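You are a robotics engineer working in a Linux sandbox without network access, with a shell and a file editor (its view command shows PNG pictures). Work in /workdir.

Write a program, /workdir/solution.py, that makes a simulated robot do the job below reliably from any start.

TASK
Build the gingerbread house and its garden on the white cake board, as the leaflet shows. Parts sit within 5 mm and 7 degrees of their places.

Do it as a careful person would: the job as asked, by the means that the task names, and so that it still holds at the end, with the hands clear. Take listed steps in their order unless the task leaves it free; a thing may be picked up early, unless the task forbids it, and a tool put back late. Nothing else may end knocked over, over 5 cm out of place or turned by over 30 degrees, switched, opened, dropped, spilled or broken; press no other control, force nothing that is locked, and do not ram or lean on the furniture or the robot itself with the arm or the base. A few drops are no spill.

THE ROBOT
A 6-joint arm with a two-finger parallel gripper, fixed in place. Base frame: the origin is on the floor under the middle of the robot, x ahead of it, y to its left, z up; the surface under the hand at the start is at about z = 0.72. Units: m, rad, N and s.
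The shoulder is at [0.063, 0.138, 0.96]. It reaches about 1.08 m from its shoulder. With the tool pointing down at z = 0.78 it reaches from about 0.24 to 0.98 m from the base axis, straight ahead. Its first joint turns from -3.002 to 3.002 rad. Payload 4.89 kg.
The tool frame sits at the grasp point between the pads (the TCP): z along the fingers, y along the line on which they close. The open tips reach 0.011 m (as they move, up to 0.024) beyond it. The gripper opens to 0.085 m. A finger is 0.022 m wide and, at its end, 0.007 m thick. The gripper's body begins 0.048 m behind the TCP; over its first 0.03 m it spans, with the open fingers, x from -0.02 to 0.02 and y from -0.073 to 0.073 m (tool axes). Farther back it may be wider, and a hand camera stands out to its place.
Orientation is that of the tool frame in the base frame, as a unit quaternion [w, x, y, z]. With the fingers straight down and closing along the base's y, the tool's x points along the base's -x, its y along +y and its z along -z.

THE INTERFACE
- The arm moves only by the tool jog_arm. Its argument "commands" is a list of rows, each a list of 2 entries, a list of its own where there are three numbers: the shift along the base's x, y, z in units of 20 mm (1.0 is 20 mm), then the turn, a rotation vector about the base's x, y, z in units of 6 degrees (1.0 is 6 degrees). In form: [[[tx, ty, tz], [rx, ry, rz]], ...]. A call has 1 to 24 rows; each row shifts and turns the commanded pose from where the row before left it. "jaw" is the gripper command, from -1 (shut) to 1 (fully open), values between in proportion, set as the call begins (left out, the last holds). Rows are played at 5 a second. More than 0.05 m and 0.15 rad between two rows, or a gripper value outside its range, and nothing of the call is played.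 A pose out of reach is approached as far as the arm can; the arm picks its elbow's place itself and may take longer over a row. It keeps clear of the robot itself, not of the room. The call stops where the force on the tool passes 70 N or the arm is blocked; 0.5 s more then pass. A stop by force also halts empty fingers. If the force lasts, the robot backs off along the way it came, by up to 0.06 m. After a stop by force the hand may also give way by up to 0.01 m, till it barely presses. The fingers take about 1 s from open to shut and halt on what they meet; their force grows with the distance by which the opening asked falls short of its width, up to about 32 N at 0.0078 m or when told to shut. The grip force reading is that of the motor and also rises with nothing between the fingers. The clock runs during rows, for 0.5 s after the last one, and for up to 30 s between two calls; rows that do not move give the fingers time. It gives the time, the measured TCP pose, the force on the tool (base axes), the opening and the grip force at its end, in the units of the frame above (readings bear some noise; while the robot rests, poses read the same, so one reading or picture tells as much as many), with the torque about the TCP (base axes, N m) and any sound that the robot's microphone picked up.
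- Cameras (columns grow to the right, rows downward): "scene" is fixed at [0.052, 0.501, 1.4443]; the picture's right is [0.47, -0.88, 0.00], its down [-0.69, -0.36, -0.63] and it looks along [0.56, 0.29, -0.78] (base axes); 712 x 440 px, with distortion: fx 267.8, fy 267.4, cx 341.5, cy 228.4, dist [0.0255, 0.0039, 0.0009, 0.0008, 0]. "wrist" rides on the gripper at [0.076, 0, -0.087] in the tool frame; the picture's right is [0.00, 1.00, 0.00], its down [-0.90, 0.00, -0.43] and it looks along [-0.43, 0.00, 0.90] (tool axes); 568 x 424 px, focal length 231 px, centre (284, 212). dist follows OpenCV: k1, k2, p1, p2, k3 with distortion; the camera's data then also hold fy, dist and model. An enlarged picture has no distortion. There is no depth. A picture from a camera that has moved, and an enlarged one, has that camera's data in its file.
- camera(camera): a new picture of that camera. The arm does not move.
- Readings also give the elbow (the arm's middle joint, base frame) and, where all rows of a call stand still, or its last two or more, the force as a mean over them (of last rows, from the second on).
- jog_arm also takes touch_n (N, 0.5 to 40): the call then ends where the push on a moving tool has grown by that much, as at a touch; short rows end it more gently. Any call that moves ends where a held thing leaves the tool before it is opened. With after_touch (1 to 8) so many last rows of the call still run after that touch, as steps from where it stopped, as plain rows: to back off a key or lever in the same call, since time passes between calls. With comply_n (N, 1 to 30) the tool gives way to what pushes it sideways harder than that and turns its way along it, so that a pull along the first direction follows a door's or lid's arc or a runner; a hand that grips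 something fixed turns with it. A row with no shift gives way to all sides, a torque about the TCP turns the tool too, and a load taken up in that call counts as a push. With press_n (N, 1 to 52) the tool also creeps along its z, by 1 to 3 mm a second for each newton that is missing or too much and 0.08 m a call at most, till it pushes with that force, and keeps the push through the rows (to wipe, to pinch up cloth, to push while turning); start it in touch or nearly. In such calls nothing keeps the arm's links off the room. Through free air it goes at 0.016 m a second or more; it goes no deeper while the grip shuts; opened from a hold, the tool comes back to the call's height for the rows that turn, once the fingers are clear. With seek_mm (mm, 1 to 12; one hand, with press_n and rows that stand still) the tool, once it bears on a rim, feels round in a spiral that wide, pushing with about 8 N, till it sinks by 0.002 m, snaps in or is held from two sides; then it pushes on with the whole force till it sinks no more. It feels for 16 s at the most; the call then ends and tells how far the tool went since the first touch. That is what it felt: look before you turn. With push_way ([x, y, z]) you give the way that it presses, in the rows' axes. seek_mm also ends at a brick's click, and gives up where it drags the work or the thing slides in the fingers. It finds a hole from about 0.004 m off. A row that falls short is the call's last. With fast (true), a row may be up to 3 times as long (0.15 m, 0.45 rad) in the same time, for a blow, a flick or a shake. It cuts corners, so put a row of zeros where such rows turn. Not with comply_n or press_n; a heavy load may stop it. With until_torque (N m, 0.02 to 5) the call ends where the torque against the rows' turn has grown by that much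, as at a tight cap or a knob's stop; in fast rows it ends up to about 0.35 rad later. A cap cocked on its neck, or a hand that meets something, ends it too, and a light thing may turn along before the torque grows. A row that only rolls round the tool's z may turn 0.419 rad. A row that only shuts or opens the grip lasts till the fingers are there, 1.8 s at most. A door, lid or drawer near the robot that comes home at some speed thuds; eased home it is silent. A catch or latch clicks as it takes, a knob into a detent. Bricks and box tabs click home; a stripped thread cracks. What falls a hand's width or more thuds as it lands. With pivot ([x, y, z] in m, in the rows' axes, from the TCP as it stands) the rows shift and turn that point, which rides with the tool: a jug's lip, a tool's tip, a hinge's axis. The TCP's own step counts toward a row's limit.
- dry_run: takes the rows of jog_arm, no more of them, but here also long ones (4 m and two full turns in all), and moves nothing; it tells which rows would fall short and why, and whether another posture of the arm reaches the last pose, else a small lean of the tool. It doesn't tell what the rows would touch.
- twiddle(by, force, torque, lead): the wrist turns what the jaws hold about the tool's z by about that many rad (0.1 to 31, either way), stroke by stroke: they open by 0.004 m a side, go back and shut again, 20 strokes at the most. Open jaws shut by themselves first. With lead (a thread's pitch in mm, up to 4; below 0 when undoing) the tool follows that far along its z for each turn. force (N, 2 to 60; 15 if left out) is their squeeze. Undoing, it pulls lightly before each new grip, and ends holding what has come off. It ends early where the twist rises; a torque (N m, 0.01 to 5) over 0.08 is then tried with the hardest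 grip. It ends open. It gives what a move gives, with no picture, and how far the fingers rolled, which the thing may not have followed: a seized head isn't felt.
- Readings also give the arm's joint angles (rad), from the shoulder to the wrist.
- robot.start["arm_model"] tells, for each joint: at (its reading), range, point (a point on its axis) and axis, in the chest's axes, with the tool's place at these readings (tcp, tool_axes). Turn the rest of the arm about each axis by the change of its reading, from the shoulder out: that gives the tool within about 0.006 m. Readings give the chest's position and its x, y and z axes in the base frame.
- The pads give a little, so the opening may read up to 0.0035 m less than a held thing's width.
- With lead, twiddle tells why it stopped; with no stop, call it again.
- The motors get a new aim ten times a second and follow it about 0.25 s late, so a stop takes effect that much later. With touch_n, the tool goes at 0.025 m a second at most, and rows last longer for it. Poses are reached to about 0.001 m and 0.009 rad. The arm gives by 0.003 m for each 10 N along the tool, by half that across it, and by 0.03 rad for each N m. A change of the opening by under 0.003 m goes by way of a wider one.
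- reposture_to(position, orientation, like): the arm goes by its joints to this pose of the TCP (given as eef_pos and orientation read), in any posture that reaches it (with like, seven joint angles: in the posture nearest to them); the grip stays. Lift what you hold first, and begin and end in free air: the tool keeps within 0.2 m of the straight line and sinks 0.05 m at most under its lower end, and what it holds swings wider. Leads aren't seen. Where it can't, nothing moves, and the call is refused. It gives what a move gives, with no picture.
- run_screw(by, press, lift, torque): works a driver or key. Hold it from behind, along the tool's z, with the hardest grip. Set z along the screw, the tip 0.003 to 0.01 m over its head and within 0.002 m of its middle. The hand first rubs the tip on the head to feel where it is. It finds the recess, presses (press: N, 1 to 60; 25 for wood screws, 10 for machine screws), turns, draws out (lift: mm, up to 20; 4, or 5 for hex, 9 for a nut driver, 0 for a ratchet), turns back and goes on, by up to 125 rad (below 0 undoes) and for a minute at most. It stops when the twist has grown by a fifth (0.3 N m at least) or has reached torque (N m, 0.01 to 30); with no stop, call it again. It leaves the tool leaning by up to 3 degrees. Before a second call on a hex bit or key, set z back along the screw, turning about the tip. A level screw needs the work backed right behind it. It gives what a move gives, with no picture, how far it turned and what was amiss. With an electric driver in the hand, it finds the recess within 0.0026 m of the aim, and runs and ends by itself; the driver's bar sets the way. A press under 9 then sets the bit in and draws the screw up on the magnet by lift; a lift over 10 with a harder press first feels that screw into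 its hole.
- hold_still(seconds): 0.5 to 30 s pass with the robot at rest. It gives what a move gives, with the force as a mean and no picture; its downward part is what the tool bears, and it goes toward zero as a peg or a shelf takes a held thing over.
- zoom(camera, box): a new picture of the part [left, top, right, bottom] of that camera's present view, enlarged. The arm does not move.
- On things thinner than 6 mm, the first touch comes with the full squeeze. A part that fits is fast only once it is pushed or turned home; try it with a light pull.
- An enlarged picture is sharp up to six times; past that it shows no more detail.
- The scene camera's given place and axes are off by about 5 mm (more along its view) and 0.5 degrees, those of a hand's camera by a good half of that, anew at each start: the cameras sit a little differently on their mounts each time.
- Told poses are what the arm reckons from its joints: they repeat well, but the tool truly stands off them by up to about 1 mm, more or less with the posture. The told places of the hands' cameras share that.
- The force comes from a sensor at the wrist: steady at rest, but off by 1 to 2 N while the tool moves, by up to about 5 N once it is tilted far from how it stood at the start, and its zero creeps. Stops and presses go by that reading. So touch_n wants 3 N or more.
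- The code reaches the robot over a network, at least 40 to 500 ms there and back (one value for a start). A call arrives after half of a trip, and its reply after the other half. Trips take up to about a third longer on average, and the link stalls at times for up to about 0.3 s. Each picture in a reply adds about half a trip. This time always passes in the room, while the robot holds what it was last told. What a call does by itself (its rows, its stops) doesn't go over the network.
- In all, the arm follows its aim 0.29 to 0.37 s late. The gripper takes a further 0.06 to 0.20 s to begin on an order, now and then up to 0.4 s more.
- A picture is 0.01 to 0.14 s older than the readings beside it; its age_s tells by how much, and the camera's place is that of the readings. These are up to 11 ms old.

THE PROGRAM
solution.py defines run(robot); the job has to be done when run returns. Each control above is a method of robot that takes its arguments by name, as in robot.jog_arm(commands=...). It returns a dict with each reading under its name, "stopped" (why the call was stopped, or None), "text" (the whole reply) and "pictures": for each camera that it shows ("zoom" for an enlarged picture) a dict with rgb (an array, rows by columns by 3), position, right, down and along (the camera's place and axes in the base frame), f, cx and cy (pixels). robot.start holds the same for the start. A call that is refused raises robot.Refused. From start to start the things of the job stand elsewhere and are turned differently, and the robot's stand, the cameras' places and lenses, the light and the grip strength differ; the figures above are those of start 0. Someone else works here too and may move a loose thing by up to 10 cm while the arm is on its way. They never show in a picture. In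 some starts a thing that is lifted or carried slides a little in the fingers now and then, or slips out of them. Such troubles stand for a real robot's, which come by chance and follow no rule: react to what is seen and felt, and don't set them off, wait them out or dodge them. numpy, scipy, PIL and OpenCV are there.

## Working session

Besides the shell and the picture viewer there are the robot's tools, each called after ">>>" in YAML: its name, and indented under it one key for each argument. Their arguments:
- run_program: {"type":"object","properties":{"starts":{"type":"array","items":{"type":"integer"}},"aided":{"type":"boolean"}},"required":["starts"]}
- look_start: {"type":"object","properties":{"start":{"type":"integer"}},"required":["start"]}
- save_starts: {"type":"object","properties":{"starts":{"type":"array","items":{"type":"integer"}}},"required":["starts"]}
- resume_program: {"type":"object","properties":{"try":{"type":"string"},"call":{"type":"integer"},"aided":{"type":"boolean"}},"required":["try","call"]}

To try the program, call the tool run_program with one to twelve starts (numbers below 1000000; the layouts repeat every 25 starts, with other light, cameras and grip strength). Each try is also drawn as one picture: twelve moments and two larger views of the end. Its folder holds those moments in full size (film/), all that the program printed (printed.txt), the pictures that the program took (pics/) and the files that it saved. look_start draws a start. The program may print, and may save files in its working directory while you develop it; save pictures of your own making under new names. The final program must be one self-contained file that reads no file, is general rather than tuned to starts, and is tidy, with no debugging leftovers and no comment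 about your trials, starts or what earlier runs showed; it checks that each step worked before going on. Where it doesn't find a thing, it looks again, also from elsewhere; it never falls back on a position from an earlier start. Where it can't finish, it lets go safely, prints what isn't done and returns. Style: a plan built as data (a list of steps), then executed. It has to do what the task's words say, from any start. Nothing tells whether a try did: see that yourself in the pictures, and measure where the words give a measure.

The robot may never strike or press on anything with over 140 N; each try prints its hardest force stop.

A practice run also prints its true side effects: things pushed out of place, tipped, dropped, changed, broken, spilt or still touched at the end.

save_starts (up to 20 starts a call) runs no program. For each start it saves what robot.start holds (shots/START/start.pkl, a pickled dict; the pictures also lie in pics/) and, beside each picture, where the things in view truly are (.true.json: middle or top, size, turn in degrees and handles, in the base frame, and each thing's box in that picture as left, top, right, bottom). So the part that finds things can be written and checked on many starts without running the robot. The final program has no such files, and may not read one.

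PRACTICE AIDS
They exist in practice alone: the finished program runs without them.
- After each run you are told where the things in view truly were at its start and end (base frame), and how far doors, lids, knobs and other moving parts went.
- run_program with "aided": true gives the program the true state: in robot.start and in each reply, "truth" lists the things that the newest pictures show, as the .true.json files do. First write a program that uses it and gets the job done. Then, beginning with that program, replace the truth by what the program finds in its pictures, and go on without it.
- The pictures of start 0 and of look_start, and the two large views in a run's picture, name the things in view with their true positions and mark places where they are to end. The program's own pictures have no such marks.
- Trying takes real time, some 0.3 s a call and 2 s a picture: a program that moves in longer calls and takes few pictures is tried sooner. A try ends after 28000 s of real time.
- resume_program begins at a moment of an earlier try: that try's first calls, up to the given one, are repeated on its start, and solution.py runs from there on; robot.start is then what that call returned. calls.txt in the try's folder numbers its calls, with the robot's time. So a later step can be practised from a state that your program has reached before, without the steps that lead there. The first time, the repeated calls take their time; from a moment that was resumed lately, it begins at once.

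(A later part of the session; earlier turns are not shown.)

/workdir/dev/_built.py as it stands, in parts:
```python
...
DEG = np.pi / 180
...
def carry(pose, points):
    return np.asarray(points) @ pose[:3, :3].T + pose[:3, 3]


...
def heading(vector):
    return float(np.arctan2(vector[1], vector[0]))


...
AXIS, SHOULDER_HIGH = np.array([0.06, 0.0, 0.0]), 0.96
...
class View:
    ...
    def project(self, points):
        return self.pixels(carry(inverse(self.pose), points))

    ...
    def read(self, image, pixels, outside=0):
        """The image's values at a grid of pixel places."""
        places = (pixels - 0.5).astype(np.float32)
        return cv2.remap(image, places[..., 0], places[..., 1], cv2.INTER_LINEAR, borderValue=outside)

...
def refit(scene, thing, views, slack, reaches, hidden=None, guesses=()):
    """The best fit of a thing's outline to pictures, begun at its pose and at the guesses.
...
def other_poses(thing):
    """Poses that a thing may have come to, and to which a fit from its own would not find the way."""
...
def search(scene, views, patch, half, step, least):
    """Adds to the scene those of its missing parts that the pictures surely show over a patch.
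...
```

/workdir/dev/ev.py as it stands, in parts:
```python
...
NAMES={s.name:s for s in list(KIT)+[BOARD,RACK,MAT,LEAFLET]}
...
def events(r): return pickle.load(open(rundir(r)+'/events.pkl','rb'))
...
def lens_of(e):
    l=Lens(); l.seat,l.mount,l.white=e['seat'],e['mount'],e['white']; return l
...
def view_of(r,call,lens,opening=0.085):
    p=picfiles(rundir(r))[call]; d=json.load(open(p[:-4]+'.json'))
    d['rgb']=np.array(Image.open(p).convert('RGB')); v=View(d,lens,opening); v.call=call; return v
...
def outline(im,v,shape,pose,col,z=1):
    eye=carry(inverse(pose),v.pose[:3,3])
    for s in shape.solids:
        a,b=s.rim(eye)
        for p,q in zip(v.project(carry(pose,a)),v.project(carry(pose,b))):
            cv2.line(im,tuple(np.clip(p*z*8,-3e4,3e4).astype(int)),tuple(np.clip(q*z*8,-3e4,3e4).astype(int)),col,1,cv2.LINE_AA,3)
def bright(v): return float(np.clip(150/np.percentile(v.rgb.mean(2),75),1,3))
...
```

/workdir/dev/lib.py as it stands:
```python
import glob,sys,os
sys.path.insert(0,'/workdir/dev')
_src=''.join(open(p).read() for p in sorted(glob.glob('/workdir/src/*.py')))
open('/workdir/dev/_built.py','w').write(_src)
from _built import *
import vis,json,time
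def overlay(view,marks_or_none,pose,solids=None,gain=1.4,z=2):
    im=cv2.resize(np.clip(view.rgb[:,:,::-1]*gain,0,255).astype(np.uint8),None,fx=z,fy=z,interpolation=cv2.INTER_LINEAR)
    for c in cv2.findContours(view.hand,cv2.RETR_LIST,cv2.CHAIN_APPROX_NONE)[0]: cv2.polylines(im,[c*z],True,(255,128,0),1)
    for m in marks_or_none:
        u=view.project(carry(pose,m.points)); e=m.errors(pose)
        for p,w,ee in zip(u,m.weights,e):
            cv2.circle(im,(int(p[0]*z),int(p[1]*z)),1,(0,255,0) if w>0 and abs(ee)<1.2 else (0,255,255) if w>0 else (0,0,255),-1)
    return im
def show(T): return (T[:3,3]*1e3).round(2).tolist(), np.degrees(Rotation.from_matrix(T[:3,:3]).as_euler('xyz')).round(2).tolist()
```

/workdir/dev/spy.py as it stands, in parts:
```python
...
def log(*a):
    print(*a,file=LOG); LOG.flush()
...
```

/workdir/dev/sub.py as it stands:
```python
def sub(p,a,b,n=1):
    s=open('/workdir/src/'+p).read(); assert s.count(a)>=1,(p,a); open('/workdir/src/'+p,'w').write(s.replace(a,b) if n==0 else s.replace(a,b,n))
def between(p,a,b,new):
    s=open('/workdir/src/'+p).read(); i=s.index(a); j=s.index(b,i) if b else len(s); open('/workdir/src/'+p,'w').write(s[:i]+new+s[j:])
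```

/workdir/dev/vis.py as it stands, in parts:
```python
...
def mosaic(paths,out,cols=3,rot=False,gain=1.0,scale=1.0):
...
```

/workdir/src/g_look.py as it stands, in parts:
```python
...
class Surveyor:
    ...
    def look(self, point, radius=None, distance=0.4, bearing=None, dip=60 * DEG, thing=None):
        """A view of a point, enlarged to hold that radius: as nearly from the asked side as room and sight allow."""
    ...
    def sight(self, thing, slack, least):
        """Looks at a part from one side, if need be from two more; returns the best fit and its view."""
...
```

View /workdir/pics/m.png

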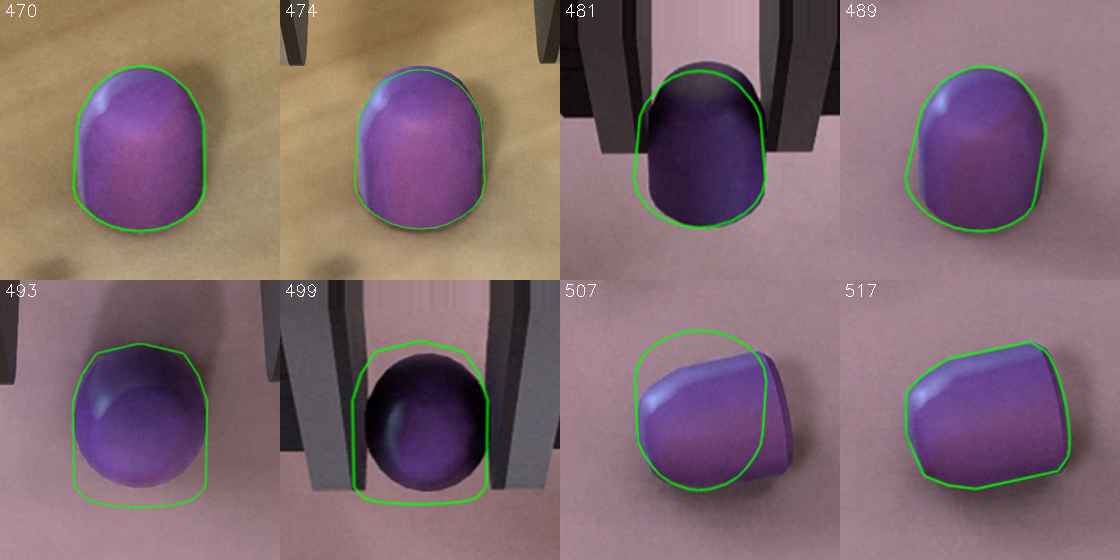

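```bash
cd /workdir/dev; python3 - <<'E'
from sub import *
between('g_look.py','    def sight(self',None,'''    def sight(self, thing, slack, least):
        """Looks at a part from one side, if need be from two more; returns the best fit and its view.

        Loose round things are fitted to two views at once: from one side, a gumdrop that lies looks like one that stands.
        """
        ahead, views, sightings = heading(thing.middle - AXIS), [], []
        at_once = 2 if thing.shape.round and thing.state == "loose" else 1
        for aside, dip in ((0, 50), (55, 62), (-55, 62)):
            views.append(self.look(thing.middle, thing.shape.radius + 0.035, 0.19 + thing.shape.radius / 2,
                                   ahead + aside * DEG, dip * DEG, thing))
            if len(views) >= at_once:
                found = refit(self.scene, thing, views[-at_once:], slack, (5, 3, 1.5, 0.6), guesses=other_poses(thing))
                sightings.append((found, views[-1]))
                if found.merit > least or found.sought > 20 and found.fill < 0.3:
                    break
        return max(sightings, key=lambda sighting: sighting[0].merit + 0.1 * sighting[0].fill)
''')
E
grep -n -B6 -A6 "left the tool\|slipped out" ../runs/0[123]*/log.txt | grep -v "board c\|steer c" | cut -c8-200 | head -120
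```

```text
/015_start50/log.txt-692-   plan cpu 0.4 from [672.0, 364.0, 765.0] up 1.00 lean 0>0 cost 0.17 hold [-0.0, 0.0, 81.9] [180.0, 0.0, 180.0] 
/015_start50/log.txt-693-      c1936 t3730 follow 1 {'jaw': 12.0} z 862.0 F [0.5, -0.3, 2.0] open 11.7 sq 0.1 
/015_start50/log.txt-694-   refit c1938 tree tip merit 0.98 share 1.00 n 177 moved [-0.62, -0.34, 0.1] [0.4, -0.1, 0.8]
/015_start50/log.txt-695-      c1940 t3738 follow 8 {'touch_n': 5} z 809.2 F [0.3, 0.3, 1.0] open 11.7 sq 0.0 
/015_start50/log.txt-696-      c1941 t3739 follow 1 {'jaw': 4.0} z 809.2 F [-0.1, -0.2, 0.9] open 5.9 sq 8.6 
/015_start50/log.txt-697-      !! heard: crash
/015_start50/log.txt:698:      c1943 t3747 follow 22 {} z 836.8 F [-0.4, -0.1, 1.0] open 3.1 sq 0.1 stopped in row 22: the held thing left the tool; the commanded pose is now the measured on
/015_start50/log.txt:699:   TROUBLE Trouble stopped in row 22: the held thing left the tool; the commanded pose is now the measured one
/015_start50/log.txt-700-      c1944 t3748 follow 1 {'jaw': 4.0} z 837.0 F [-0.2, -0.3, 0.9] open 3.1 sq 0.1 
/015_start50/log.txt-701-      c1947 t3754 follow 1 {'jaw': 85.0} z 926.2 F [-0.4, 0.0, 0.8] open 84.6 sq 0.1 
/015_start50/log.txt-702-   search_round c1950 [383.0, 525.0, 793.0] 0.13 found [] leads 0
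/015_start50/log.txt-703-   search_round c1954 [737.0, 52.0, 719.0] 0.14 found [] leads 0
/015_start50/log.txt-704-   search_round c1958 [609.0, 179.0, 719.0] 0.14 found [] leads 0
/015_start50/log.txt-705-   search_round c1962 [482.0, 306.0, 719.0] 0.14 found [] leads 0

/015_start50/log.txt-1283-      c3538 t6825 follow 1 {'jaw': 15.0} z 760.7 F [-0.2, 0.4, 0.8] open 17.2 sq 6.0 
/015_start50/log.txt-1284-   load c3541 share 0.32 n 6 grip pt [0.0, 0.0, 0.0] turn(tool) [0.0, 0.0, 0.0] foot(world) [0.0, 0.0, 0.0]
/015_start50/log.txt-1286-   TROUBLE Trouble the cake board was not where it had been
/015_start50/log.txt-1287-      c3542 t6832 follow 1 {'jaw': 15.0} z 787.4 F [-0.4, 0.3, 0.5] open 17.2 sq 5.6 
/015_start50/log.txt-1288-   load c3544 share 0.00 n 0 grip pt [0.0, 0.0, 0.0] turn(tool) [0.0, 0.0, 0.0] foot(world) [0.0, 0.0, 0.0]
/015_start50/log.txt:1289:      c3545 t6837 follow 1 {} z 777.8 F [0.0, 0.5, 0.6] open 14.4 sq 0.0 stopped in row 1: the held thing left the tool; the commanded pose is now the measured one
/015_start50/log.txt-1290-      c3546 t6839 follow 6 {'touch_n': 4} z 767.3 F [0.1, 0.3, 0.3] open 15.2 sq 2.0 stopped in row 6: the force on the tool changed by as much as was asked; the comma
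/015_start50/log.txt-1291-      c3547 t6840 follow 8 {'touch_n': 3} z 766.7 F [0.0, 0.3, 0.7] open 15.2 sq 2.1 stopped in row 3: the force on the tool changed by as much as was asked; the comma
/015_start50/log.txt-1292-   load c3549 share 0.11 n 2 grip pt [0.0, 0.0, 0.0] turn(tool) [0.0, 0.0, 0.0] foot(world) [0.0, 0.0, 0.0]
/015_start50/log.txt-1293-      c3551 t6845 follow 5 {'touch_n': 4} z 766.3 F [-0.3, 0.7, 0.9] open 15.6 sq 2.0 stopped in row 5: the force on the tool changed by as much as was asked; the comm
/015_start50/log.txt-1294-      c3552 t6847 follow 7 {'touch_n': 3} z 766.5 F [-0.3, 0.3, 0.7] open 15.6 sq 2.3 stopped in row 3: the force on the tool changed by as much as was asked; the comm
/015_start50/log.txt-1295-   load c3554 share 0.12 n 2 grip pt [0.0, 0.0, 0.0] turn(tool) [0.0, 0.0, 0.0] foot(world) [0.0, 0.0, 0.0]

/026_start550/log.txt-164-   lower c279 TOUCH at [0.3, 0.0, 46.7] F [-0.4, 1.8, -1.3] sq 5.6
/026_start550/log.txt-165-   TUCK False h 46.7 F [-0.4, 1.8, -1.3]
/026_start550/log.txt-166-   load c282 share 0.95 n 70 grip pt [-0.03, -0.15, 0.09] turn(tool) [-0.0, 0.3, 0.1] foot(world) [-0.07, -0.25, -0.09]
/026_start550/log.txt-169-      !! heard: crash
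/026_start550/log.txt:170:   TROUBLE Trouble its part slipped out of the fingers
/026_start550/log.txt-171-   search_round c293 [470.0, 533.0, 794.0] 0.13 found [] leads 0
/026_start550/log.txt-172-STEP left wall c293 t526 real 766
/026_start550/log.txt-173-   TROUBLE Trouble no part for it can be found and reached
/026_start550/log.txt-174-STEP left wall c293 t526 real 766
/026_start550/log.txt-175-   TROUBLE Trouble no part for it can be found and reached
/026_start550/log.txt-176-STEP left wall c293 t526 real 766

/027_start578/log.txt-104-   CHECK right tree foot True 0.7 mm 0.0 deg merit 0.82 [105.8, -29.4, -14.1] [0.0, -0.0, 180.0]
/027_start578/log.txt-105-STEP left tree tip c165 t344 real 422
/027_start578/log.txt-106-   refit c167 tree tip merit 0.94 fill 1.00 n 76/77 moved [0.2, 0.26, -0.18] [0.0, 0.0, 0.1]
/027_start578/log.txt-107-   plan cpu 0.8 from [743.0, 446.0, 767.0] up 1.00 lean 0>0 cost 0.99 hold [-0.0, 0.0, 81.9] [180.0, 0.0, 0.0] 
/027_start578/log.txt-108-   refit c171 tree tip merit 0.97 fill 1.00 n 178/179 moved [0.15, 0.45, 0.03] [0.3, -0.2, 0.7]
/027_start578/log.txt-109-      c174 t362 follow 1 {'jaw': 4.5} z 811.3 F [0.4, -0.5, 0.4] open 6.1 sq 4.8 
/027_start578/log.txt:110:      c176 t365 follow 17 {} z 832.7 F [-0.4, -0.5, 0.0] open 4.0 sq 0.1 stopped in row 1: the held thing left the tool; the commanded pose is now the measured one
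/027_start578/log.txt:111:   TROUBLE Trouble stopped in row 1: the held thing left the tool; the commanded pose is now the measured one
/027_start578/log.txt-112-   search_round c184 [743.0, 446.0, 788.0] 0.13 found [('tree tip', [742.0, 446.0, 767.0])] leads 0
/027_start578/log.txt-113-STEP left tree tip c184 t379 real 453
/027_start578/log.txt-114-   refit c186 tree tip merit 0.95 fill 1.00 n 74/74 moved [-0.04, -0.05, -0.25] [0.1, 0.0, 0.2]
/027_start578/log.txt-115-   plan cpu 0.7 from [742.0, 446.0, 766.0] up 1.00 lean 0>0 cost 0.99 hold [-0.0, 0.0, 81.9] [180.0, 0.0, 180.0] 
/027_start578/log.txt-116-   refit c190 tree tip merit 0.96 fill 1.00 n 173/176 moved [0.39, 0.6, 0.01] [0.0, -0.0, -0.3]
/027_start578/log.txt-117-      c193 t396 follow 1 {'jaw': 4.5} z 810.6 F [0.1, -0.5, 0.4] open 6.1 sq 4.4 

/027_start578/log.txt-315-   CHECK left fence True 0.7 mm 0.1 deg merit 0.73 [-85.3, -91.5, -13.6] [0.0, 0.1, 180.0]
/027_start578/log.txt-316-STEP right fence c490 t1028 real 1188
/027_start578/log.txt-317-   refit c492 fence merit 0.94 fill 1.00 n 67/67 moved [0.16, 0.01, -0.12] [0.0, -0.1, -0.1]
/027_start578/log.txt-318-   plan cpu 0.4 from [207.0, 704.0, 751.0] up 1.00 lean 0>0 cost 0.16 hold [-0.0, 0.0, 48.9] [180.0, 0.0, 0.0] 
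/027_start578/log.txt-319-   refit c496 fence merit 0.96 fill 1.00 n 133/135 moved [-0.5, 0.17, 0.06] [0.1, -0.1, 0.0]
/027_start578/log.txt-320-      c499 t1047 follow 1 {'jaw': 4.5} z 777.7 F [0.6, -1.0, 1.2] open 6.1 sq 4.4 
/027_start578/log.txt:321:      c501 t1055 follow 32 {} z 871.1 F [1.0, -1.7, 1.3] open 4.7 sq 0.0 stopped in row 22: the held thing left the tool; the commanded pose is now the measured on
/027_start578/log.txt:322:   TROUBLE Trouble stopped in row 22: the held thing left the tool; the commanded pose is now the measured one
/027_start578/log.txt-323-   search_round c509 [447.0, 540.0, 844.0] 0.13 found [] leads 0
/027_start578/log.txt-324-STEP right fence c509 t1068 real 1227
/027_start578/log.txt-325-   refit c511 fence merit 0.00 fill 0.00 n 0/66 moved [-0.0, -0.0, 0.0] [-0.0, 0.0, -0.0]
/027_start578/log.txt-327-   search_round c515 [533.0, 406.0, 746.0] 0.13 found [] leads 0
/027_start578/log.txt-328-   CHECK right fence False 0.4 mm 0.1 deg merit 0.00 [84.9, -92.4, -14.1] [-0.0, 0.0, -0.1]

/028_start614/log.txt-153-   lower c249 TOUCH at [-0.4, 0.3, 12.8] F [1.7, 0.6, -1.6] sq 5.4
/028_start614/log.txt-155-   lower c252 TOUCH at [-0.3, -0.0, 13.0] F [1.5, 0.2, -2.5] sq 5.8
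/028_start614/log.txt-157-   lower c259 free at [1.1, -0.8, 12.6] F [1.8, 0.4, 1.8] sq 5.3
/028_start614/log.txt:158:      c260 t503 follow 15 {'touch_n': 3} z 796.0 F [1.6, 0.4, -2.7] open 18.7 sq 0.0 stopped in row 11: the held thing left the tool; the commanded pose is now the mea
/028_start614/log.txt:159:   TROUBLE Trouble its part slipped out of the fingers
/028_start614/log.txt-160-   search_round c268 [435.0, 600.0, 785.0] 0.13 found [('lollipop', [482.0, 653.0, 731.0])] leads 0
/028_start614/log.txt-161-STEP left lollipop c268 t513 real 728
/028_start614/log.txt-162-   refit c270 lollipop merit 0.62 fill 1.00 n 60/91 moved [0.2, 0.47, 0.14] [-1.3, 1.6, -0.1]
/028_start614/log.txt-163-   plan cpu 1.1 from [482.0, 653.0, 731.0] up -0.11 lean 6>8 cost 2.37 hold [19.0, -0.0, 61.0] [0.0, -90.0, 0.0] PARK
/028_start614/log.txt-164-   refit c274 lollipop merit 0.52 fill 1.00 n 74/134 moved [0.11, 0.01, -0.02] [0.3, -0.3, -1.9]
/028_start614/log.txt-165-      c277 t527 follow 1 {'jaw': 19.0} z 751.2 F [0.2, 0.0, -0.3] open 21.8 sq 5.1 

/031_start628/log.txt-268-   CHECK left tree tip True 0.7 mm 0.1 deg merit 0.86 [-106.5, -30.4, 0.4] [-0.0, 0.0, 90.0]
/031_start628/log.txt-269-STEP right tree tip c452 t916 real 1155
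/031_start628/log.txt-270-   refit c454 tree tip merit 0.94 fill 1.00 n 74/75 moved [0.43, 0.69, 0.0] [0.1, 0.1, 0.2]
/031_start628/log.txt-271-   plan cpu 1.3 from [800.0, 387.0, 766.0] up 1.00 lean 10>10 cost 0.99 hold [2.7, -0.0, 80.2] [180.0, -10.0, 180.0] 
/031_start628/log.txt-272-   refit c458 tree tip merit 0.97 fill 1.00 n 161/162 moved [0.01, -0.26, 0.08] [-0.0, 0.0, -0.0]
/031_start628/log.txt-273-      c461 t935 follow 1 {'jaw': 4.5} z 808.7 F [0.9, 0.9, 1.3] open 6.0 sq 5.0 
/031_start628/log.txt:274:      c462 t938 follow 7 {} z 841.0 F [0.3, 0.7, 1.3] open 4.0 sq 0.1 stopped in row 7: the held thing left the tool; the commanded pose is now the measured one
/031_start628/log.txt:275:   TROUBLE Trouble stopped in row 7: the held thing left the tool; the commanded pose is now the measured one
/031_start628/log.txt-276-   search_round c470 [800.0, 387.0, 799.0] 0.13 found [('tree tip', [801.0, 386.0, 766.0])] leads 0
/031_start628/log.txt-277-STEP right tree tip c470 t952 real 1187
/031_start628/log.txt-278-   refit c472 tree tip merit 0.94 fill 1.00 n 75/76 moved [0.24, 0.42, 0.04] [-0.0, 0.1, 0.0]
/031_start628/log.txt-279-   plan cpu 1.3 from [801.0, 386.0, 766.0] up 1.00 lean 10>10 cost 0.99 hold [-2.7, 0.0, 80.2] [180.0, -10.0, 0.0] 
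/031_start628/log.txt-280-   refit c476 tree tip merit 0.98 fill 1.00 n 163/163 moved [-0.23, -0.41, 0.1] [-0.0, 0.1, -0.1]
/031_start628/log.txt-281-      c479 t968 follow 1 {'jaw': 4.5} z 809.1 F [0.5, 0.4, 1.2] open 6.0 sq 4.5 

/031_start632/log.txt-155-   CHECK left lollipop True 3.8 mm 0.2 deg merit 0.86 [-112.6, 77.5, -10.4] [0.2, -0.1, -90.3]
/031_start632/log.txt-156-STEP right lollipop c261 t518 real 619
/031_start632/log.txt-157-   refit c263 lollipop merit 0.89 fill 1.00 n 64/68 moved [0.01, 0.17, 0.02] [-1.8, 0.4, -0.9]
/031_start632/log.txt-158-   plan cpu 1.3 from [570.0, 461.0, 740.0] up 0.30 lean 33>40 cost 1.50 hold [15.0, -0.0, 74.2] [180.0, 40.0, -0.0] 
/031_start632/log.txt-159-   refit c268 lollipop merit 0.84 fill 1.00 n 125/145 moved [0.84, -0.13, 0.0] [-0.2, 0.2, 0.3]
/031_start632/log.txt-160-      c271 t539 follow 1 {'jaw': 19.0} z 758.1 F [0.6, 0.2, -1.1] open 21.7 sq 6.6 
/031_start632/log.txt:161:      c272 t541 follow 5 {} z 781.2 F [0.6, 0.6, -1.6] open 18.9 sq 0.0 stopped in row 5: the held thing left the tool; the commanded pose is now the measured one
/031_start632/log.txt:162:   TROUBLE Trouble stopped in row 5: the held thing left the tool; the commanded pose is now the measured one
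/031_start632/log.txt-163-   search_round c281 [570.0, 461.0, 763.0] 0.13 found [('lollipop', [566.0, 452.0, 740.0])] leads 0
/031_start632/log.txt-164-STEP right lollipop c281 t558 real 654
/031_start632/log.txt-165-   refit c283 lollipop merit 0.87 fill 1.00 n 61/66 moved [0.1, 0.65, 0.09] [-0.6, 0.2, -0.2]
/031_start632/log.txt-166-   plan cpu 1.3 from [566.0, 453.0, 740.0] up 0.29 lean 33>40 cost 1.50 hold [15.0, -0.0, 74.2] [180.0, 40.0, -0.0] 
/031_start632/log.txt-167-   refit c288 lollipop merit 0.86 fill 1.00 n 128/145 moved [1.0, -0.41, 0.01] [0.1, -0.0, 0.2]
/031_start632/log.txt-168-      c291 t578 follow 1 {'jaw': 19.0} z 758.3 F [0.5, 0.7, -1.1] open 21.7 sq 7.7 

/031_start633/log.txt-303-STEP red gumdrop c510 t1053 real 1238
/031_start633/log.txt-304-   refit c512 red gumdrop merit 0.93 fill 1.00 n 52/52 moved [-0.89, -0.89, -0.18] [-1.1, 1.4, -0.5]
/031_start633/log.txt-305-   plan cpu 3.2 from [923.0, 263.0, 730.0] up 1.00 lean 9>10 cost 1.94 hold [3.1, 1.8, 32.6] [-180.0, 10.0, -150.0] 
/031_start633/log.txt-306-   refit c516 red gumdrop merit 0.96 fill 1.00 n 106/106 moved [-0.14, -0.01, -0.07] [0.7, 0.2, -0.1]
/031_start633/log.txt-307-      c519 t1072 follow 1 {'jaw': 15.0} z 752.0 F [-0.1, 1.3, 1.4] open 16.7 sq 5.3 
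/031_start633/log.txt-308-      !! heard: thud
/031_start633/log.txt:309:      c521 t1078 follow 25 {} z 904.1 F [-2.0, 1.6, 0.6] open 14.8 sq 0.0 stopped in row 18: the held thing left the tool; the commanded pose is now the measured on
/031_start633/log.txt:310:   TROUBLE Trouble stopped in row 18: the held thing left the tool; the commanded pose is now the measured one
/031_start633/log.txt-311-   search_round c529 [602.0, 545.0, 883.0] 0.12 found [] leads 0
```

```bash
cd /workdir/dev; cat t39.py | head -30; python3 - <<'E'
import glob,re
import numpy as np
for d in sorted(glob.glob('/workdir/runs/0[23]*')):
    try: txt=open(d+'/log.txt').read()
    except: continue
    out=[]
    for blk in txt.split('\nSTEP ')[1:]:
        name=re.match(r'(.*) c\d+',blk).group(1)
        m=re.search(r'load c(\d+) share (\S+) n \d+ grip pt \[(.*?)\]',blk)
        if m:
            g=[float(x) for x in m.group(3).split(',')]
            if g[2]>2.5: out.append('%s:%s %.1f'%(m.group(1),name,g[2]))
        if 'left the tool' in blk: out.append('OUT '+name)
    if int(d.split('/')[-1][:3])>=23: print(d.split('/')[-1],txt.count('\nSTEP '),out)
E
```

```text
from ev import *
for r in sorted(sum([glob.glob('/workdir/runs/%s*'%a) for a in sys.argv[1:]],[])):
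    if not os.path.exists(r+'/events.pkl'): continue
    E=events(r); out=[]; first=None
    for e in E:
        if e['kind']=='attempt': first=None; n=0
        if e['kind']=='load' and NAMES[e['name']].flat:
            c,op=e['views'][0]; v=view_of(r,c,lens_of(e),op); sh=NAMES[e['name']]
            if first is None: first=inverse(v.tool)@e['prior']
            th=Thing(sh,v.tool@first); pinch=PINCHES[sh][0]; sc=scene_of(e); hid=sc.hidden(v,th)
            about=frame(v.tool[:3,:3],carry(th.pose,pinch.spots.mean(0)))
            s=slide_of(th,v,about,hid,n>1); n+=1
            o=offset(np.eye(4),s); f=fit_held(sc,th,pinch,v,'bumped' if n>2 else 'fresh')
            g=fit_shape(sh,th.pose,[v],slack_of((2,1,0.4),(0.15,0.15,1)),(2,1,0.4),{v:hid},about=about)
            first=inverse(v.tool)@f.pose
            if (abs(o).max()>0 and n<3) or f.share<0.7: out.append('%d%s(%.1f %.1f %.1f|%d/%d vs %d/%d)'%(c,e['name'][-4:],o[0]*1e3,o[2]*1e3,o[4]/DEG,f.count,f.sought,g.count,g.sought))
    print(r[-12:],*out)
023_start550 17 []
023_start551 15 []
023_start552 21 []
023_start553 22 []
023_start554 11 []
023_start558 15 []
023_start559 11 []
023_start562 21 []
026_start550 9 []
026_start553 12 []
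026_start554 22 []
026_start559 10 []
027_start575 13 []
027_start576 17 ['109:left tree foot 14.7']
027_start578 29 ['OUT left tree tip', 'OUT right fence']
027_start587 13 []
028_start600 30 []
028_start603 22 []
028_start608 38 ['105:left wall 17.1']
028_start609 38 []
028_start614 22 ['OUT left lollipop']
028_start617 20 ['321:left tree foot 3.0']
028_start619 34 ['313:left tree foot 3.0', '348:right tree foot 3.9']
028_start622 24 ['104:left wall 6.3', '179:left roof 2.7', '402:right tree foot 2.7', '587:left fence 3.0', '694:right fence 5.7']
029_start600 0 []
030_start0 0 []
031_start628 24 ['OUT right tree tip', '612:right fence 5.1']
031_start630 29 []
031_start631 21 []
031_start632 29 ['OUT right lollipop']
031_start633 31 ['OUT red gumdrop']
031_start634 19 []
031_start635 22 ['329:right tree foot 5.7']
031_start636 23 []
031_start644 20 ['104:left wall 3.3', '307:left tree foot 3.9']
031_start647 19 []
```

```bash
cd /workdir/dev; python3 st.py 031 "lol|chim"; cat t35.py; python3 t35.py 628:241 630:255 636:209 633:258
```

```text
628 c226 L lol 25>40 L241(0.3 0.1 0.2|11.4 -35.8 -4.6) @11.6 @12.8 @12.8 @12.7 @12.6 @12.4 @12.2 @12.3 @12.0 @11.7 @11.4 @11.4 @11.2 @11.0 X13.5 @0.1 T 2.9/0.2
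628 smooth 3 FAILED red gumdrop no part for it can be found and reached END c634 t1258 real 1570
630 c243 R lol 21>40 L255(-0.1 -0.1 -0.0|12.9 -35.8 -5.1) @10.1 @12.8 @12.5 @12.0 @12.0 @10.7 @9.9 @12.5 @11.8 X-5.1 TR: its part sat askew in the fingers PB @-0.8
630 c324 R lol TR: its part was not where it had been
630 c335 R lol 33>50 TR: no free way
630 smooth 5 FAILED red gumdrop no part for it can be found and reached END c641 t1277 real 1549
631 c213 chimney 1>0 L225(-0.1 -0.0 0.0|0.0 0.6 0.0) @3.1 X6.2 @3.0 T 1.3/1.9
631 smooth 2 END c600 t1098 real 1373
632 c231 L lol 29>40 L246(0.6 0.1 0.2|-0.6 4.6 0.5) @12.2 @0.0 T 3.8/0.2
632 c261 R lol 33>40 TR: stopped in row 5: the held thing left t
632 c281 R lol 33>40 L295(-0.6 0.0 -0.1|-0.5 3.8 0.4) @15.1 @-0.1 T 2.5/0.7
632 smooth 1 FAILED red gumdrop no part for it can be found and reached FAILED yellow gumdrop no part for it can be found and reached FAILED orange gumdrop no part for it can be found and reached ABORT orange gumdrop: no part for it can be found and reached END c474 t927 real 1066
633 c240 chimney 3>0P L253(0.9 -0.2 2.5|-0.1 4.0 -0.0)
633 c258 chimney L272(0.4 0.0 -0.4|-0.1 1.1 0.0) steerT X3.8 steerT X3.5 TR: its part would not go into its place PB @2.1
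633 c288 chimney L302(2.2 0.0 1.7|-0.0 -1.5 0.0) @1.3 T 0.8/2.0
633 c310 L lol 12>8P L322(0.4 -0.2 0.6|0.0 7.9 -0.5) @0.7
633 c356 R lol 39>40 L374(-0.4 -0.1 -0.2|-0.2 -0.6 0.2) @12.1 @0.5 T 3.4/1.0
633 smooth 2 FAILED red gumdrop no part for it can be found and reached FAILED purple gumdrop no part for it can be found and reached END c780 t1523 real 1789
634 smooth 3 END c622 t1170 real 1450
635 smooth 3 END c609 t1288 real 1466
636 c209 chimney 30>30 L221(-1.7 0.0 -0.9|-0.0 11.0 0.0) steerT X4.8 steerT X4.9 TR: its part would not go into its place PB @0.0
636 c235 chimney 30>30 L248(-1.9 0.1 -1.0|0.0 10.7 -0.0) steerT X4.7 steerT X4.8 TR: its part would not go into its place PB @0.6
636 c284 L lol 15>8P L296(-1.1 0.1 -0.5|0.1 -9.5 -1.5) @-1.1
636 smooth 4 END c686 t1400 real 1686
644 c223 L lol 35>40 L237(-0.3 0.2 0.0|-0.9 6.1 0.9) @13.6 @12.9 @13.0 @0.0 T 2.6/2.1
644 c262 R lol 34>40 L277(-0.6 0.1 -0.2|-0.2 -2.7 0.2) @12.6 @0.1 T 0.9/0.1
644 smooth 1 END c630 t1416 real 1652
647 smooth 3 END c537 t1037 real 1290
"""in-hand picture with the load's outline and the board's rims, enlarged"""
from ev import *
ims=[]
for a in sys.argv[1:]:
    r,c=a.split(':'); c=int(c); E=events(r)
    e=next(e for e in E if e['kind']=='load' and e['views'][0][0]==c); b=next(e for e in E if e['kind']=='board' and e['views'][0][0]==c)
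    v=view_of(r,c,lens_of(e),e['views'][0][1]); sh=NAMES[e['name']]; z=3
    im=cv2.resize(np.clip(v.rgb[:,:,::-1]*bright(v)*1.1,0,255).astype(np.uint8),None,fx=z,fy=z,interpolation=cv2.INTER_CUBIC)
    for p in v.project(carry(e['fitted'],sh.solids[0].points)): cv2.circle(im,tuple((p*z).astype(int)),2,(0,255,0),-1)
    for rim in SLOTS+[BOARD_EDGE]:
        for p in v.project(carry(b['fitted'],along(rim,4))): cv2.circle(im,tuple(np.clip(p*z,-1e4,1e4).astype(int)),2,(0,255,255),-1)
    u=v.project(carry(e['fitted'],sh.body)); x0=int(np.clip(u[0]*z-250,0,568*z-500))
    im=im[:900,x0:x0+500].copy(); cv2.putText(im,a,(4,16),0,0.55,(0,0,0),3); cv2.putText(im,a,(4,16),0,0.55,(255,255,255),1); ims.append(im)
cv2.imwrite('/workdir/pics/m.png',np.hstack(ims))Traceback (most recent call last):
  File "/workdir/dev/t35.py", line 6, in <module>
    e=next(e for e in E if e['kind']=='load' and e['views'][0][0]==c); b=next(e for e in E if e['kind']=='board' and e['views'][0][0]==c)
StopIteration
```

View /workdir/pics/m.png

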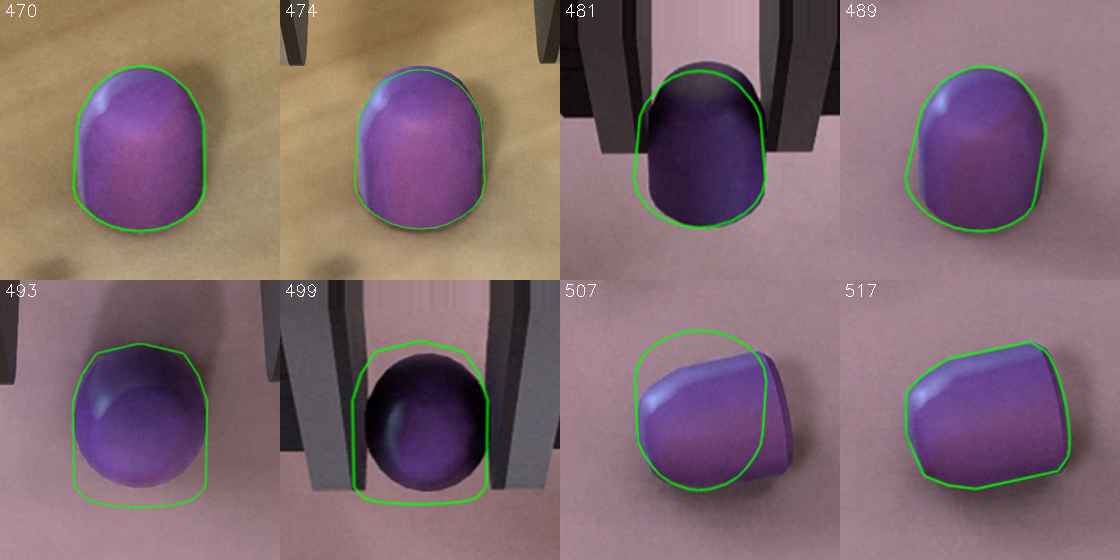

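```bash
cd /workdir/dev; cat > t54.py <<'E'
"""t54.py RUN:call... : in-hand picture, prior (red) and fitted (green)"""
from ev import *
ims=[]
for a in sys.argv[1:]:
    r,c=a.split(':'); c=int(c); E=events(r)
    e=next(e for e in E if e['kind'] in('load','refit') and e['views'][0][0]==c); v=view_of(r,c,lens_of(e),e['views'][0][1]); sh=NAMES[e['name']]
    z=2; im=cv2.resize(np.clip(v.rgb[:,:,::-1]*bright(v)*1.1,0,255).astype(np.uint8),None,fx=z,fy=z,interpolation=cv2.INTER_CUBIC)
    raw=im.copy(); outline(im,v,sh,e['prior'],(0,0,255),z); outline(im,v,sh,e['fitted'],(0,255,0),z); im=cv2.addWeighted(im,0.6,raw,0.4,0)
    q=v.project(np.vstack([carry(e[k],sh.corners) for k in('prior','fitted')]))*z; p=(q.min(0)+q.max(0))/2; h=int(np.ptp(q,axis=0).max()*0.62)
    im=cv2.rotate(cv2.resize(cv2.getRectSubPix(im,(2*h,2*h),tuple(map(float,p))),(380,380),interpolation=cv2.INTER_AREA),cv2.ROTATE_180)
    cv2.putText(im,a,(4,16),0,0.55,(0,0,0),3); cv2.putText(im,a,(4,16),0,0.55,(255,255,255),1); ims.append(im)
vis.mosaic(ims,'/workdir/pics/m.png',min(4,len(ims)))
E
python3 t54.py 628:241 630:255 636:221 633:272; sed -n '/STEP chimney c209/,/STEP left lol/p' ../runs/031_start636/log.txt | cut -c1-170 | head -60
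```

```text
STEP chimney c209 t452 real 560
   refit c211 chimney merit 0.94 fill 1.00 n 148/153 moved [0.22, 0.52, -0.19] [0.3, -0.4, 0.0]
   plan cpu 0.5 from [990.0, 306.0, 740.0] up 1.00 lean 30>30 cost 1.55 hold [0.0, 7.2, 39.4] [180.0, 30.0, 90.0] 
   refit c215 chimney merit 0.87 fill 1.00 n 273/311 moved [-0.49, 0.09, -0.07] [-0.6, 0.8, -0.1]
      c218 t471 follow 1 {'jaw': 31.7} z 758.7 F [-1.1, -0.0, 0.8] open 34.3 sq 10.8 
   load c221 share 0.97 n 36 grip pt [-1.68, 0.0, -0.88] turn(tool) [-0.0, 11.0, 0.0] foot(world) [-2.69, -3.15, 2.09]
   board c221 share 1.00 n 238 [-0.57, -0.01, 0.04] [0.0, 0.0, 0.0] True
   steer c223 n 1 miss [-0.64, -0.1, 1.77] yaw 0.03 F [-0.6, -0.3, 3.8] TOUCHED
   FEEL False h 4.8
   load c226 share 0.99 n 74 grip pt [-0.92, 0.09, 0.84] turn(tool) [-0.0, 0.6, 0.0] foot(world) [0.55, 0.8, -0.02]
   board c226 share 1.00 n 27 [-0.08, -0.09, -0.08] [-0.0, 0.0, -0.1] True
   steer c227 n 1 miss [-1.04, -0.19, 1.91] yaw 0.08 F [-1.4, 0.1, 4.0] TOUCHED
   FEEL False h 4.9
   TROUBLE Trouble its part would not go into its place
   PUTBACK c229
   load c231 share 0.81 n 110 grip pt [2.23, 0.05, 0.32] turn(tool) [-0.0, -11.5, 0.0] foot(world) [3.16, -1.72, -1.94]
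   steer c232 n 1 miss [-0.1, 0.56, 0.13] yaw 0.15 F [-0.9, -0.0, 0.7] 
   lower c233 TOUCH at [-0.1, 0.7, 0.0] F [-0.2, 0.2, 2.6] sq 11.2
   FEEL True h 0.0
STEP chimney c235 t507 real 626
   refit c238 chimney merit 0.94 fill 1.00 n 147/153 moved [1.21, 1.46, -0.2] [0.5, -0.8, 0.0]
   plan cpu 0.6 from [991.0, 308.0, 739.0] up 1.00 lean 30>30 cost 1.59 hold [0.0, 7.2, 39.4] [180.0, 30.0, 90.0] 
   refit c242 chimney merit 0.87 fill 1.00 n 276/314 moved [-0.34, 0.24, 0.25] [-0.6, 0.8, -0.0]
      c245 t526 follow 1 {'jaw': 31.7} z 759.6 F [-1.2, -0.1, 0.7] open 34.8 sq 11.1 
   load c248 share 0.97 n 37 grip pt [-1.91, 0.05, -0.99] turn(tool) [0.0, 10.7, -0.0] foot(world) [-2.52, -2.91, 2.29]
   board c248 share 1.00 n 237 [0.18, 0.05, 0.06] [0.0, -0.0, 0.1] True
   steer c250 n 1 miss [-0.29, -0.15, 1.67] yaw 0.10 F [-1.6, 0.1, 4.2] TOUCHED
   FEEL False h 4.7
   load c253 share 0.99 n 75 grip pt [-0.8, -0.03, 0.81] turn(tool) [-0.0, 0.8, -0.0] foot(world) [0.51, 0.55, -0.09]
   board c253 share 1.00 n 27 [0.11, 0.13, -0.03] [-0.0, 0.0, -0.1] True
   steer c254 n 1 miss [-0.09, -0.18, 1.77] yaw 0.13 F [-1.7, 0.3, 4.7] TOUCHED
   FEEL False h 4.8
   TROUBLE Trouble its part would not go into its place
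   PUTBACK c256
   load c258 share 0.84 n 114 grip pt [2.19, 0.16, 0.24] turn(tool) [0.0, -11.6, -0.0] foot(world) [3.27, -1.68, -1.84]
   steer c259 n 1 miss [-0.69, -0.27, 0.25] yaw 0.26 F [-1.1, -0.2, 0.6] 
   lower c260 free at [-0.6, -0.2, 0.6] F [-1.2, -0.2, 1.6] sq 11.2
   lower c261 TOUCH at [-0.5, -0.4, 0.6] F [-0.8, -0.2, 1.9] sq 11.6
   FEEL True h 0.6
STEP chimney c263 t562 real 691
   refit c266 chimney merit 0.94 fill 1.00 n 147/153 moved [1.73, 0.56, -0.22] [0.6, -0.7, 0.8]
   plan cpu 0.5 from [992.0, 309.0, 739.0] up 1.00 lean 30>30 cost 1.60 hold [0.0, 7.2, 39.4] [180.0, 30.0, 90.0] 
   refit c270 chimney merit 0.85 fill 1.00 n 273/315 moved [-0.51, -0.28, 0.21] [-0.6, 0.7, -0.2]
      c273 t582 follow 1 {'jaw': 31.7} z 759.5 F [-1.2, -0.2, 1.0] open 34.8 sq 9.1 
   load c276 share 1.00 n 37 grip pt [-0.18, 0.16, -0.09] turn(tool) [-0.0, -0.1, 0.0] foot(world) [-0.02, 0.25, 0.17]
   board c276 share 1.00 n 235 [-0.28, 0.07, 0.04] [0.0, -0.0, 0.1] True
   steer c278 n 1 miss [-0.1, -0.46, -0.07] yaw -0.21 F [-1.0, -0.3, 1.0] 
   lower c279 TOUCH at [-0.1, -0.5, 0.9] F [-0.6, -0.3, 2.3] sq 9.1
   FEEL True h 0.9
   refit c284 chimney merit 0.87 fill 1.00 n 73/80 moved [0.58, -0.26, 1.59] [0.7, -0.1, 0.1]
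   board c284 share 1.00 n 61 [0.45, 0.1, 0.01] [-0.0, 0.0, -0.0] True
   CHECK chimney True 1.6 mm 0.7 deg merit 0.87 [0.2, 35.0, 88.1] [-0.6, -0.4, -179.9]
STEP left lollipop c284 t603 real 735
```

View /workdir/pics/m.png

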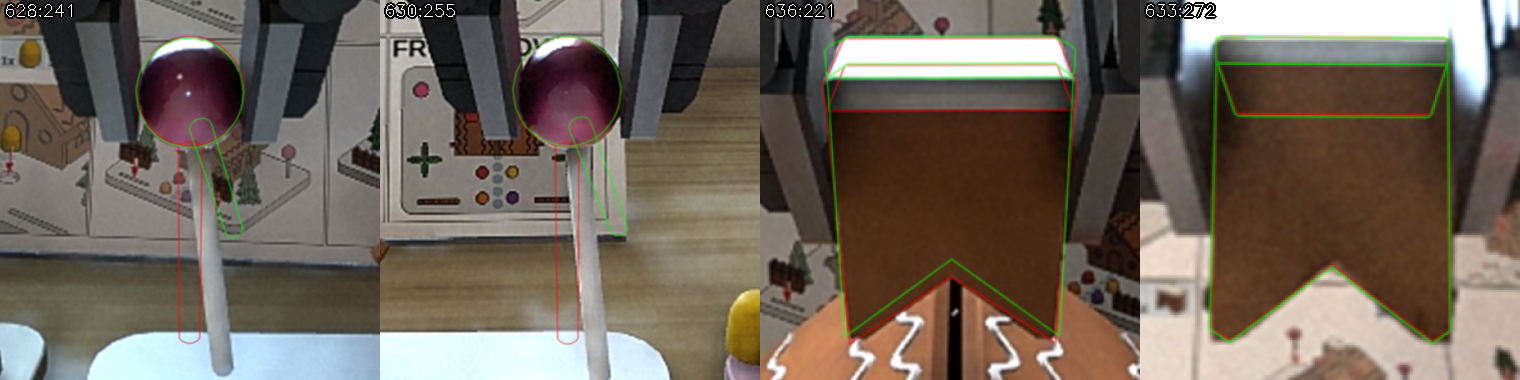

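```bash
cd /workdir/dev; sed -n '/STEP chimney c258/,/STEP left lol/p' ../runs/031_start633/log.txt | cut -c1-170 | head -36; grep -h "CHECK" ../runs/031_start633/log.txt | head -7 | cut -c1-120; python3 st.py 031 "gable|wall|roof|foot|tip|fence" | cut -c1-190
```

```text
STEP chimney c258 t559 real 682
   refit c261 chimney merit 0.62 fill 1.00 n 77/119 moved [2.0, 2.06, -0.02] [0.6, 3.4, 0.7]
   refit c265 chimney merit 0.58 fill 1.00 n 144/241 moved [-1.64, -1.49, 0.41] [-1.6, 2.3, 0.3]
      c268 t576 follow 1 {'jaw': 31.7} z 756.1 F [-1.2, -2.0, 1.5] open 34.7 sq 8.4 
   load c272 share 0.88 n 36 grip pt [0.44, 0.04, -0.41] turn(tool) [-0.1, 1.1, 0.0] foot(world) [-0.81, -0.69, -0.26]
   board c272 share 1.00 n 232 [1.2, -1.19, 0.28] [-0.0, -0.0, -0.3] True
   steer c274 n 1 miss [-0.02, 0.63, 0.77] yaw -0.10 F [3.0, 4.4, 6.2] TOUCHED
   FEEL False h 3.8
   load c277 share 0.92 n 82 grip pt [0.4, -0.17, -0.69] turn(tool) [-0.3, 0.4, 0.1] foot(world) [-0.66, -0.7, -0.15]
   board c277 share 0.00 n 0 [0.0, 0.0, 0.0] [0.0, 0.0, 0.0] True
   steer c278 n 1 miss [-0.18, 0.94, 0.5] yaw 0.14 F [2.9, 3.8, 6.3] TOUCHED
   FEEL False h 3.5
   TROUBLE Trouble its part would not go into its place
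   PUTBACK c280
   load c283 share 0.90 n 105 grip pt [0.51, -0.03, -0.63] turn(tool) [-0.1, 0.2, -0.0] foot(world) [-0.17, -0.01, 0.9]
   steer c284 n 1 miss [0.72, 0.96, 0.38] yaw -0.58 F [-1.2, -2.1, 1.3] 
   lower c285 free at [0.9, 1.1, 6.8] F [-1.4, -2.1, 0.8] sq 8.2
   lower c286 TOUCH at [0.6, 0.8, 2.1] F [-1.2, -1.8, 0.8] sq 8.1
   FEEL True h 2.1
STEP chimney c288 t614 real 748
   refit c291 chimney merit 0.68 fill 1.00 n 86/121 moved [0.27, 2.57, 0.21] [1.1, -0.1, 0.5]
   refit c295 chimney merit 0.51 fill 0.98 n 170/315 moved [-0.9, -1.08, 0.02] [-0.2, 2.6, -0.6]
      c298 t634 follow 1 {'jaw': 31.7} z 753.2 F [-1.5, -3.8, 2.0] open 34.4 sq 9.2 
   load c302 share 0.60 n 31 grip pt [2.22, 0.02, 1.74] turn(tool) [-0.0, -1.5, 0.0] foot(world) [0.42, 0.47, -2.81]
   board c302 share 0.99 n 231 [-0.19, 0.29, -0.02] [0.0, 0.0, 0.3] True
   steer c304 n 1 miss [-0.16, 0.52, -0.11] yaw 0.10 F [2.5, 3.0, 2.4] 
   lower c305 TOUCH at [-0.1, 0.7, 1.3] F [1.9, 3.0, 3.0] sq 9.1
   FEEL True h 1.3
   refit c310 chimney merit 0.80 fill 1.00 n 68/80 moved [-0.71, 0.21, -0.23] [1.3, -1.4, -0.0]
   board c310 share 1.00 n 57 [-0.4, 0.88, -0.25] [0.0, 0.0, -0.0] True
   CHECK chimney True 0.8 mm 2.0 deg merit 0.80 [0.2, 35.0, 86.5] [-2.0, 0.1, -180.0]
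STEP left lollipop c310 t656 real 785
   CHECK back gable True 0.7 mm 0.3 deg merit 0.93 [0.2, 78.6, -13.4] [-0.2, 0.0, 179.9]
   CHECK front gable True 1.0 mm 0.2 deg merit 0.93 [0.1, -7.0, -14.0] [0.1, -0.1, -0.0]
   CHECK left wall True 0.9 mm 0.2 deg merit 0.87 [-46.3, 35.2, -13.5] [-0.2, 0.1, -90.1]
   CHECK right wall True 0.9 mm 0.2 deg merit 0.86 [46.7, 34.8, -13.2] [-0.2, -0.1, 90.0]
   CHECK left roof True 1.1 mm 0.2 deg merit 0.66 [-29.1, 35.9, 66.8] [-0.1, 40.2, 179.9]
   CHECK right roof True 2.1 mm 0.2 deg merit 0.69 [29.4, 36.9, 67.3] [-0.2, 40.1, -0.2]
   CHECK chimney True 0.8 mm 2.0 deg merit 0.80 [0.2, 35.0, 86.5] [-2.0, 0.1, -180.0]
628 c126 R wall 10>10 L138(0.4 0.1 0.0|-0.0 0.0 0.1) @5.2 X5.2 @2.0 T 2.6/0.6
628 c392 R foot 0>0 L405(0.3 0.1 0.0|0.0 -0.0 0.0) @13.1 @12.3 @-0.0 T 0.6/0.1
628 c452 R tip 10>10 TR: stopped in row 7: the held thing left t
628 c599 R fence 0>0 L612(0.6 0.1 5.1|0.0 -0.0 0.0) X13.9 @0.7 T 0.5/0.0
628 smooth 9 FAILED red gumdrop no part for it can be found and reached END c634 t1258 real 1570
630 c582 L fence 0>0 L595(-1.4 -0.5 -0.1|-0.0 -0.0 -0.2) @14.2 X14.2 @0.7 T 0.6/0.2
630 smooth 11 FAILED red gumdrop no part for it can be found and reached END c641 t1277 real 1549
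631 c32 back gable 0>0 L45(0.8 0.2 -0.0|0.0 0.0 0.1) @15.5 X15.5 @0.4 T 0.5/0.1
631 c122 R wall 10>10 L134(0.2 0.1 -0.0|-0.0 0.0 0.3) @53.8 X53.8 @0.9 T 0.9/0.2
631 c158 L roof 20>20 TR: its part was not under the hand
631 c164 L roof TR: its part was not where it had been
631 c292 L foot 0>0 L305(0.4 0.2 0.0|0.0 -0.0 -0.1) @11.6 @-0.3 T 0.4/0.1
631 c321 R foot 0>0 L334(0.1 0.1 -0.0|-0.0 0.0 -0.1) @11.8 @11.9 @11.9 @11.5 @11.4 @11.8 @12.7 @-0.0 T 0.4/0.1
631 c535 L fence 0>0 L548(0.5 0.1 -0.0|0.0 0.0 -0.0) @14.5 X14.5 @0.3 T 0.7/0.1
631 smooth 7 END c600 t1098 real 1373
632 c331 R foot 0>0 L344(-0.1 0.3 -0.0|-0.0 0.0 -0.3) @12.2 @0.4 T 0.4/0.3
632 smooth 9 FAILED red gumdrop no part for it can be found and reached FAILED yellow gumdrop no part for it can be found and reached FAILED orange gumdrop no part for it can be found and re
633 c58 back gable 0>0 L71(-0.3 -0.3 -0.0|-0.0 -0.0 -0.4) @4.4 X4.4 @2.1 T 0.7/0.3
633 c417 R foot 0>0 L430(-0.1 -0.1 0.0|0.0 -0.0 -0.1) @12.8 @12.4 @0.2 T 0.7/0.2
633 c458 L tip 10>10 L470(-0.0 -0.4 0.0|0.0 -0.0 -0.1) @31.1 @2.1 T 0.5/0.1
633 c627 L fence 0>0 L639(-0.1 -0.3 0.0|0.0 0.0 -0.2) @14.3 X14.3 @14.4 X14.4 @0.7 T 0.5/0.3
633 c668 R fence 0>0 L681(0.1 -0.3 0.0|-0.0 0.0 -0.2) @14.1 X14.1 @13.8 X13.8 @14.7 X14.7 X14.2 @11.4 X11.4 X12.7 TR: its part would not go into its place PB @7.8 @-0.4
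633 c740 R fence 0>0 L754(-0.1 -0.3 -0.0|0.0 -0.0 -0.2) X12.1 @0.1 T 0.6/0.3
633 smooth 7 FAILED red gumdrop no part for it can be found and reached FAILED purple gumdrop no part for it can be found and reached END c780 t1523 real 1789
634 c303 L foot 0>0 L316(-0.4 -0.1 -0.0|-0.0 -0.0 -0.1) @12.3 @0.1 T 0.6/0.2
634 c335 R foot 0>0 L347(-0.9 -0.3 0.0|0.0 -0.0 -0.1) @11.1 @11.9 @0.3 T 0.4/0.2
634 c555 R fence 0>0 L567(-0.7 -0.1 -0.0|0.0 -0.0 -0.1) X11.6 @7.0 X7.0 X12.1 X13.8 X12.5 @-0.2 T 0.4/0.1
634 smooth 9 END c622 t1170 real 1450
635 c145 R wall 10>10 L157(-0.5 -1.0 -0.0|-0.0 0.0 -0.5) @49.5 X49.5 @1.3 T 1.4/0.4
635 c316 R foot 0>0 L329(-0.2 -0.8 5.7|0.0 -0.3 -0.3) @13.6 @1.2 T 1.0/0.2
635 c570 R fence 0>0 L583(-0.2 -0.9 -0.0|-0.0 0.0 -0.5) @14.3 X14.3 @0.7 T 0.9/0.2
635 smooth 9 END c609 t1288 real 1466
636 c32 back gable 0>0 L45(-0.7 0.1 -0.0|-0.0 -0.0 0.2) @15.8 X15.8 X15.4 @15.9 X15.9 @0.5 T 0.8/0.2
636 c374 L foot 0>0 L387(-0.7 0.3 -0.0|-0.0 -0.0 0.1) @12.0 @12.5 @12.2 @12.8 @0.2 T 0.5/0.1
636 c416 R foot 0>0 L429(-0.8 0.3 -0.0|-0.0 -0.0 0.2) @12.4 @12.4 @12.4 @13.3 @0.3 T 0.4/0.1
636 c604 L fence 0>0 L617(-0.7 0.3 -0.0|-0.0 -0.0 0.1) @14.2 X14.2 @0.4 T 0.5/0.2
636 c635 R fence 0>0 L648(-0.7 0.3 -0.0|-0.0 -0.0 0.2) @14.4 X14.4 X14.5 @15.0 X15.0 @0.5 T 0.7/0.2
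636 smooth 7 END c686 t1400 real 1686
644 c91 L wall 10>10 L104(-0.3 0.1 3.3|-0.0 0.6 0.0) @53.7 X53.7 @2.5 T 0.9/0.3
644 c295 L foot 0>0 L307(-1.6 0.4 3.9|0.0 -0.3 0.0) @8.2 @9.1 @6.9 @9.2 @9.3 @9.0 @-3.6 T 0.5/0.1
644 c577 R fence 10>10 L589(-0.5 0.3 -0.0|-0.0 -0.0 0.1) @13.7 X13.7 @4.0 X4.0 X14.0 @0.8 T 0.8/0.2
644 smooth 9 END c630 t1416 real 1652
647 c114 R wall 10>10 L127(0.1 0.4 0.1|0.0 0.0 -0.1) @53.7 X53.7 @3.0 T 0.4/0.3
647 c296 R foot 0>0 L308(0.5 0.2 0.0|0.0 0.0 -0.0) @10.9 @12.7 @0.1 T 0.5/0.1
647 smooth 10 END c537 t1037 real 1290
```

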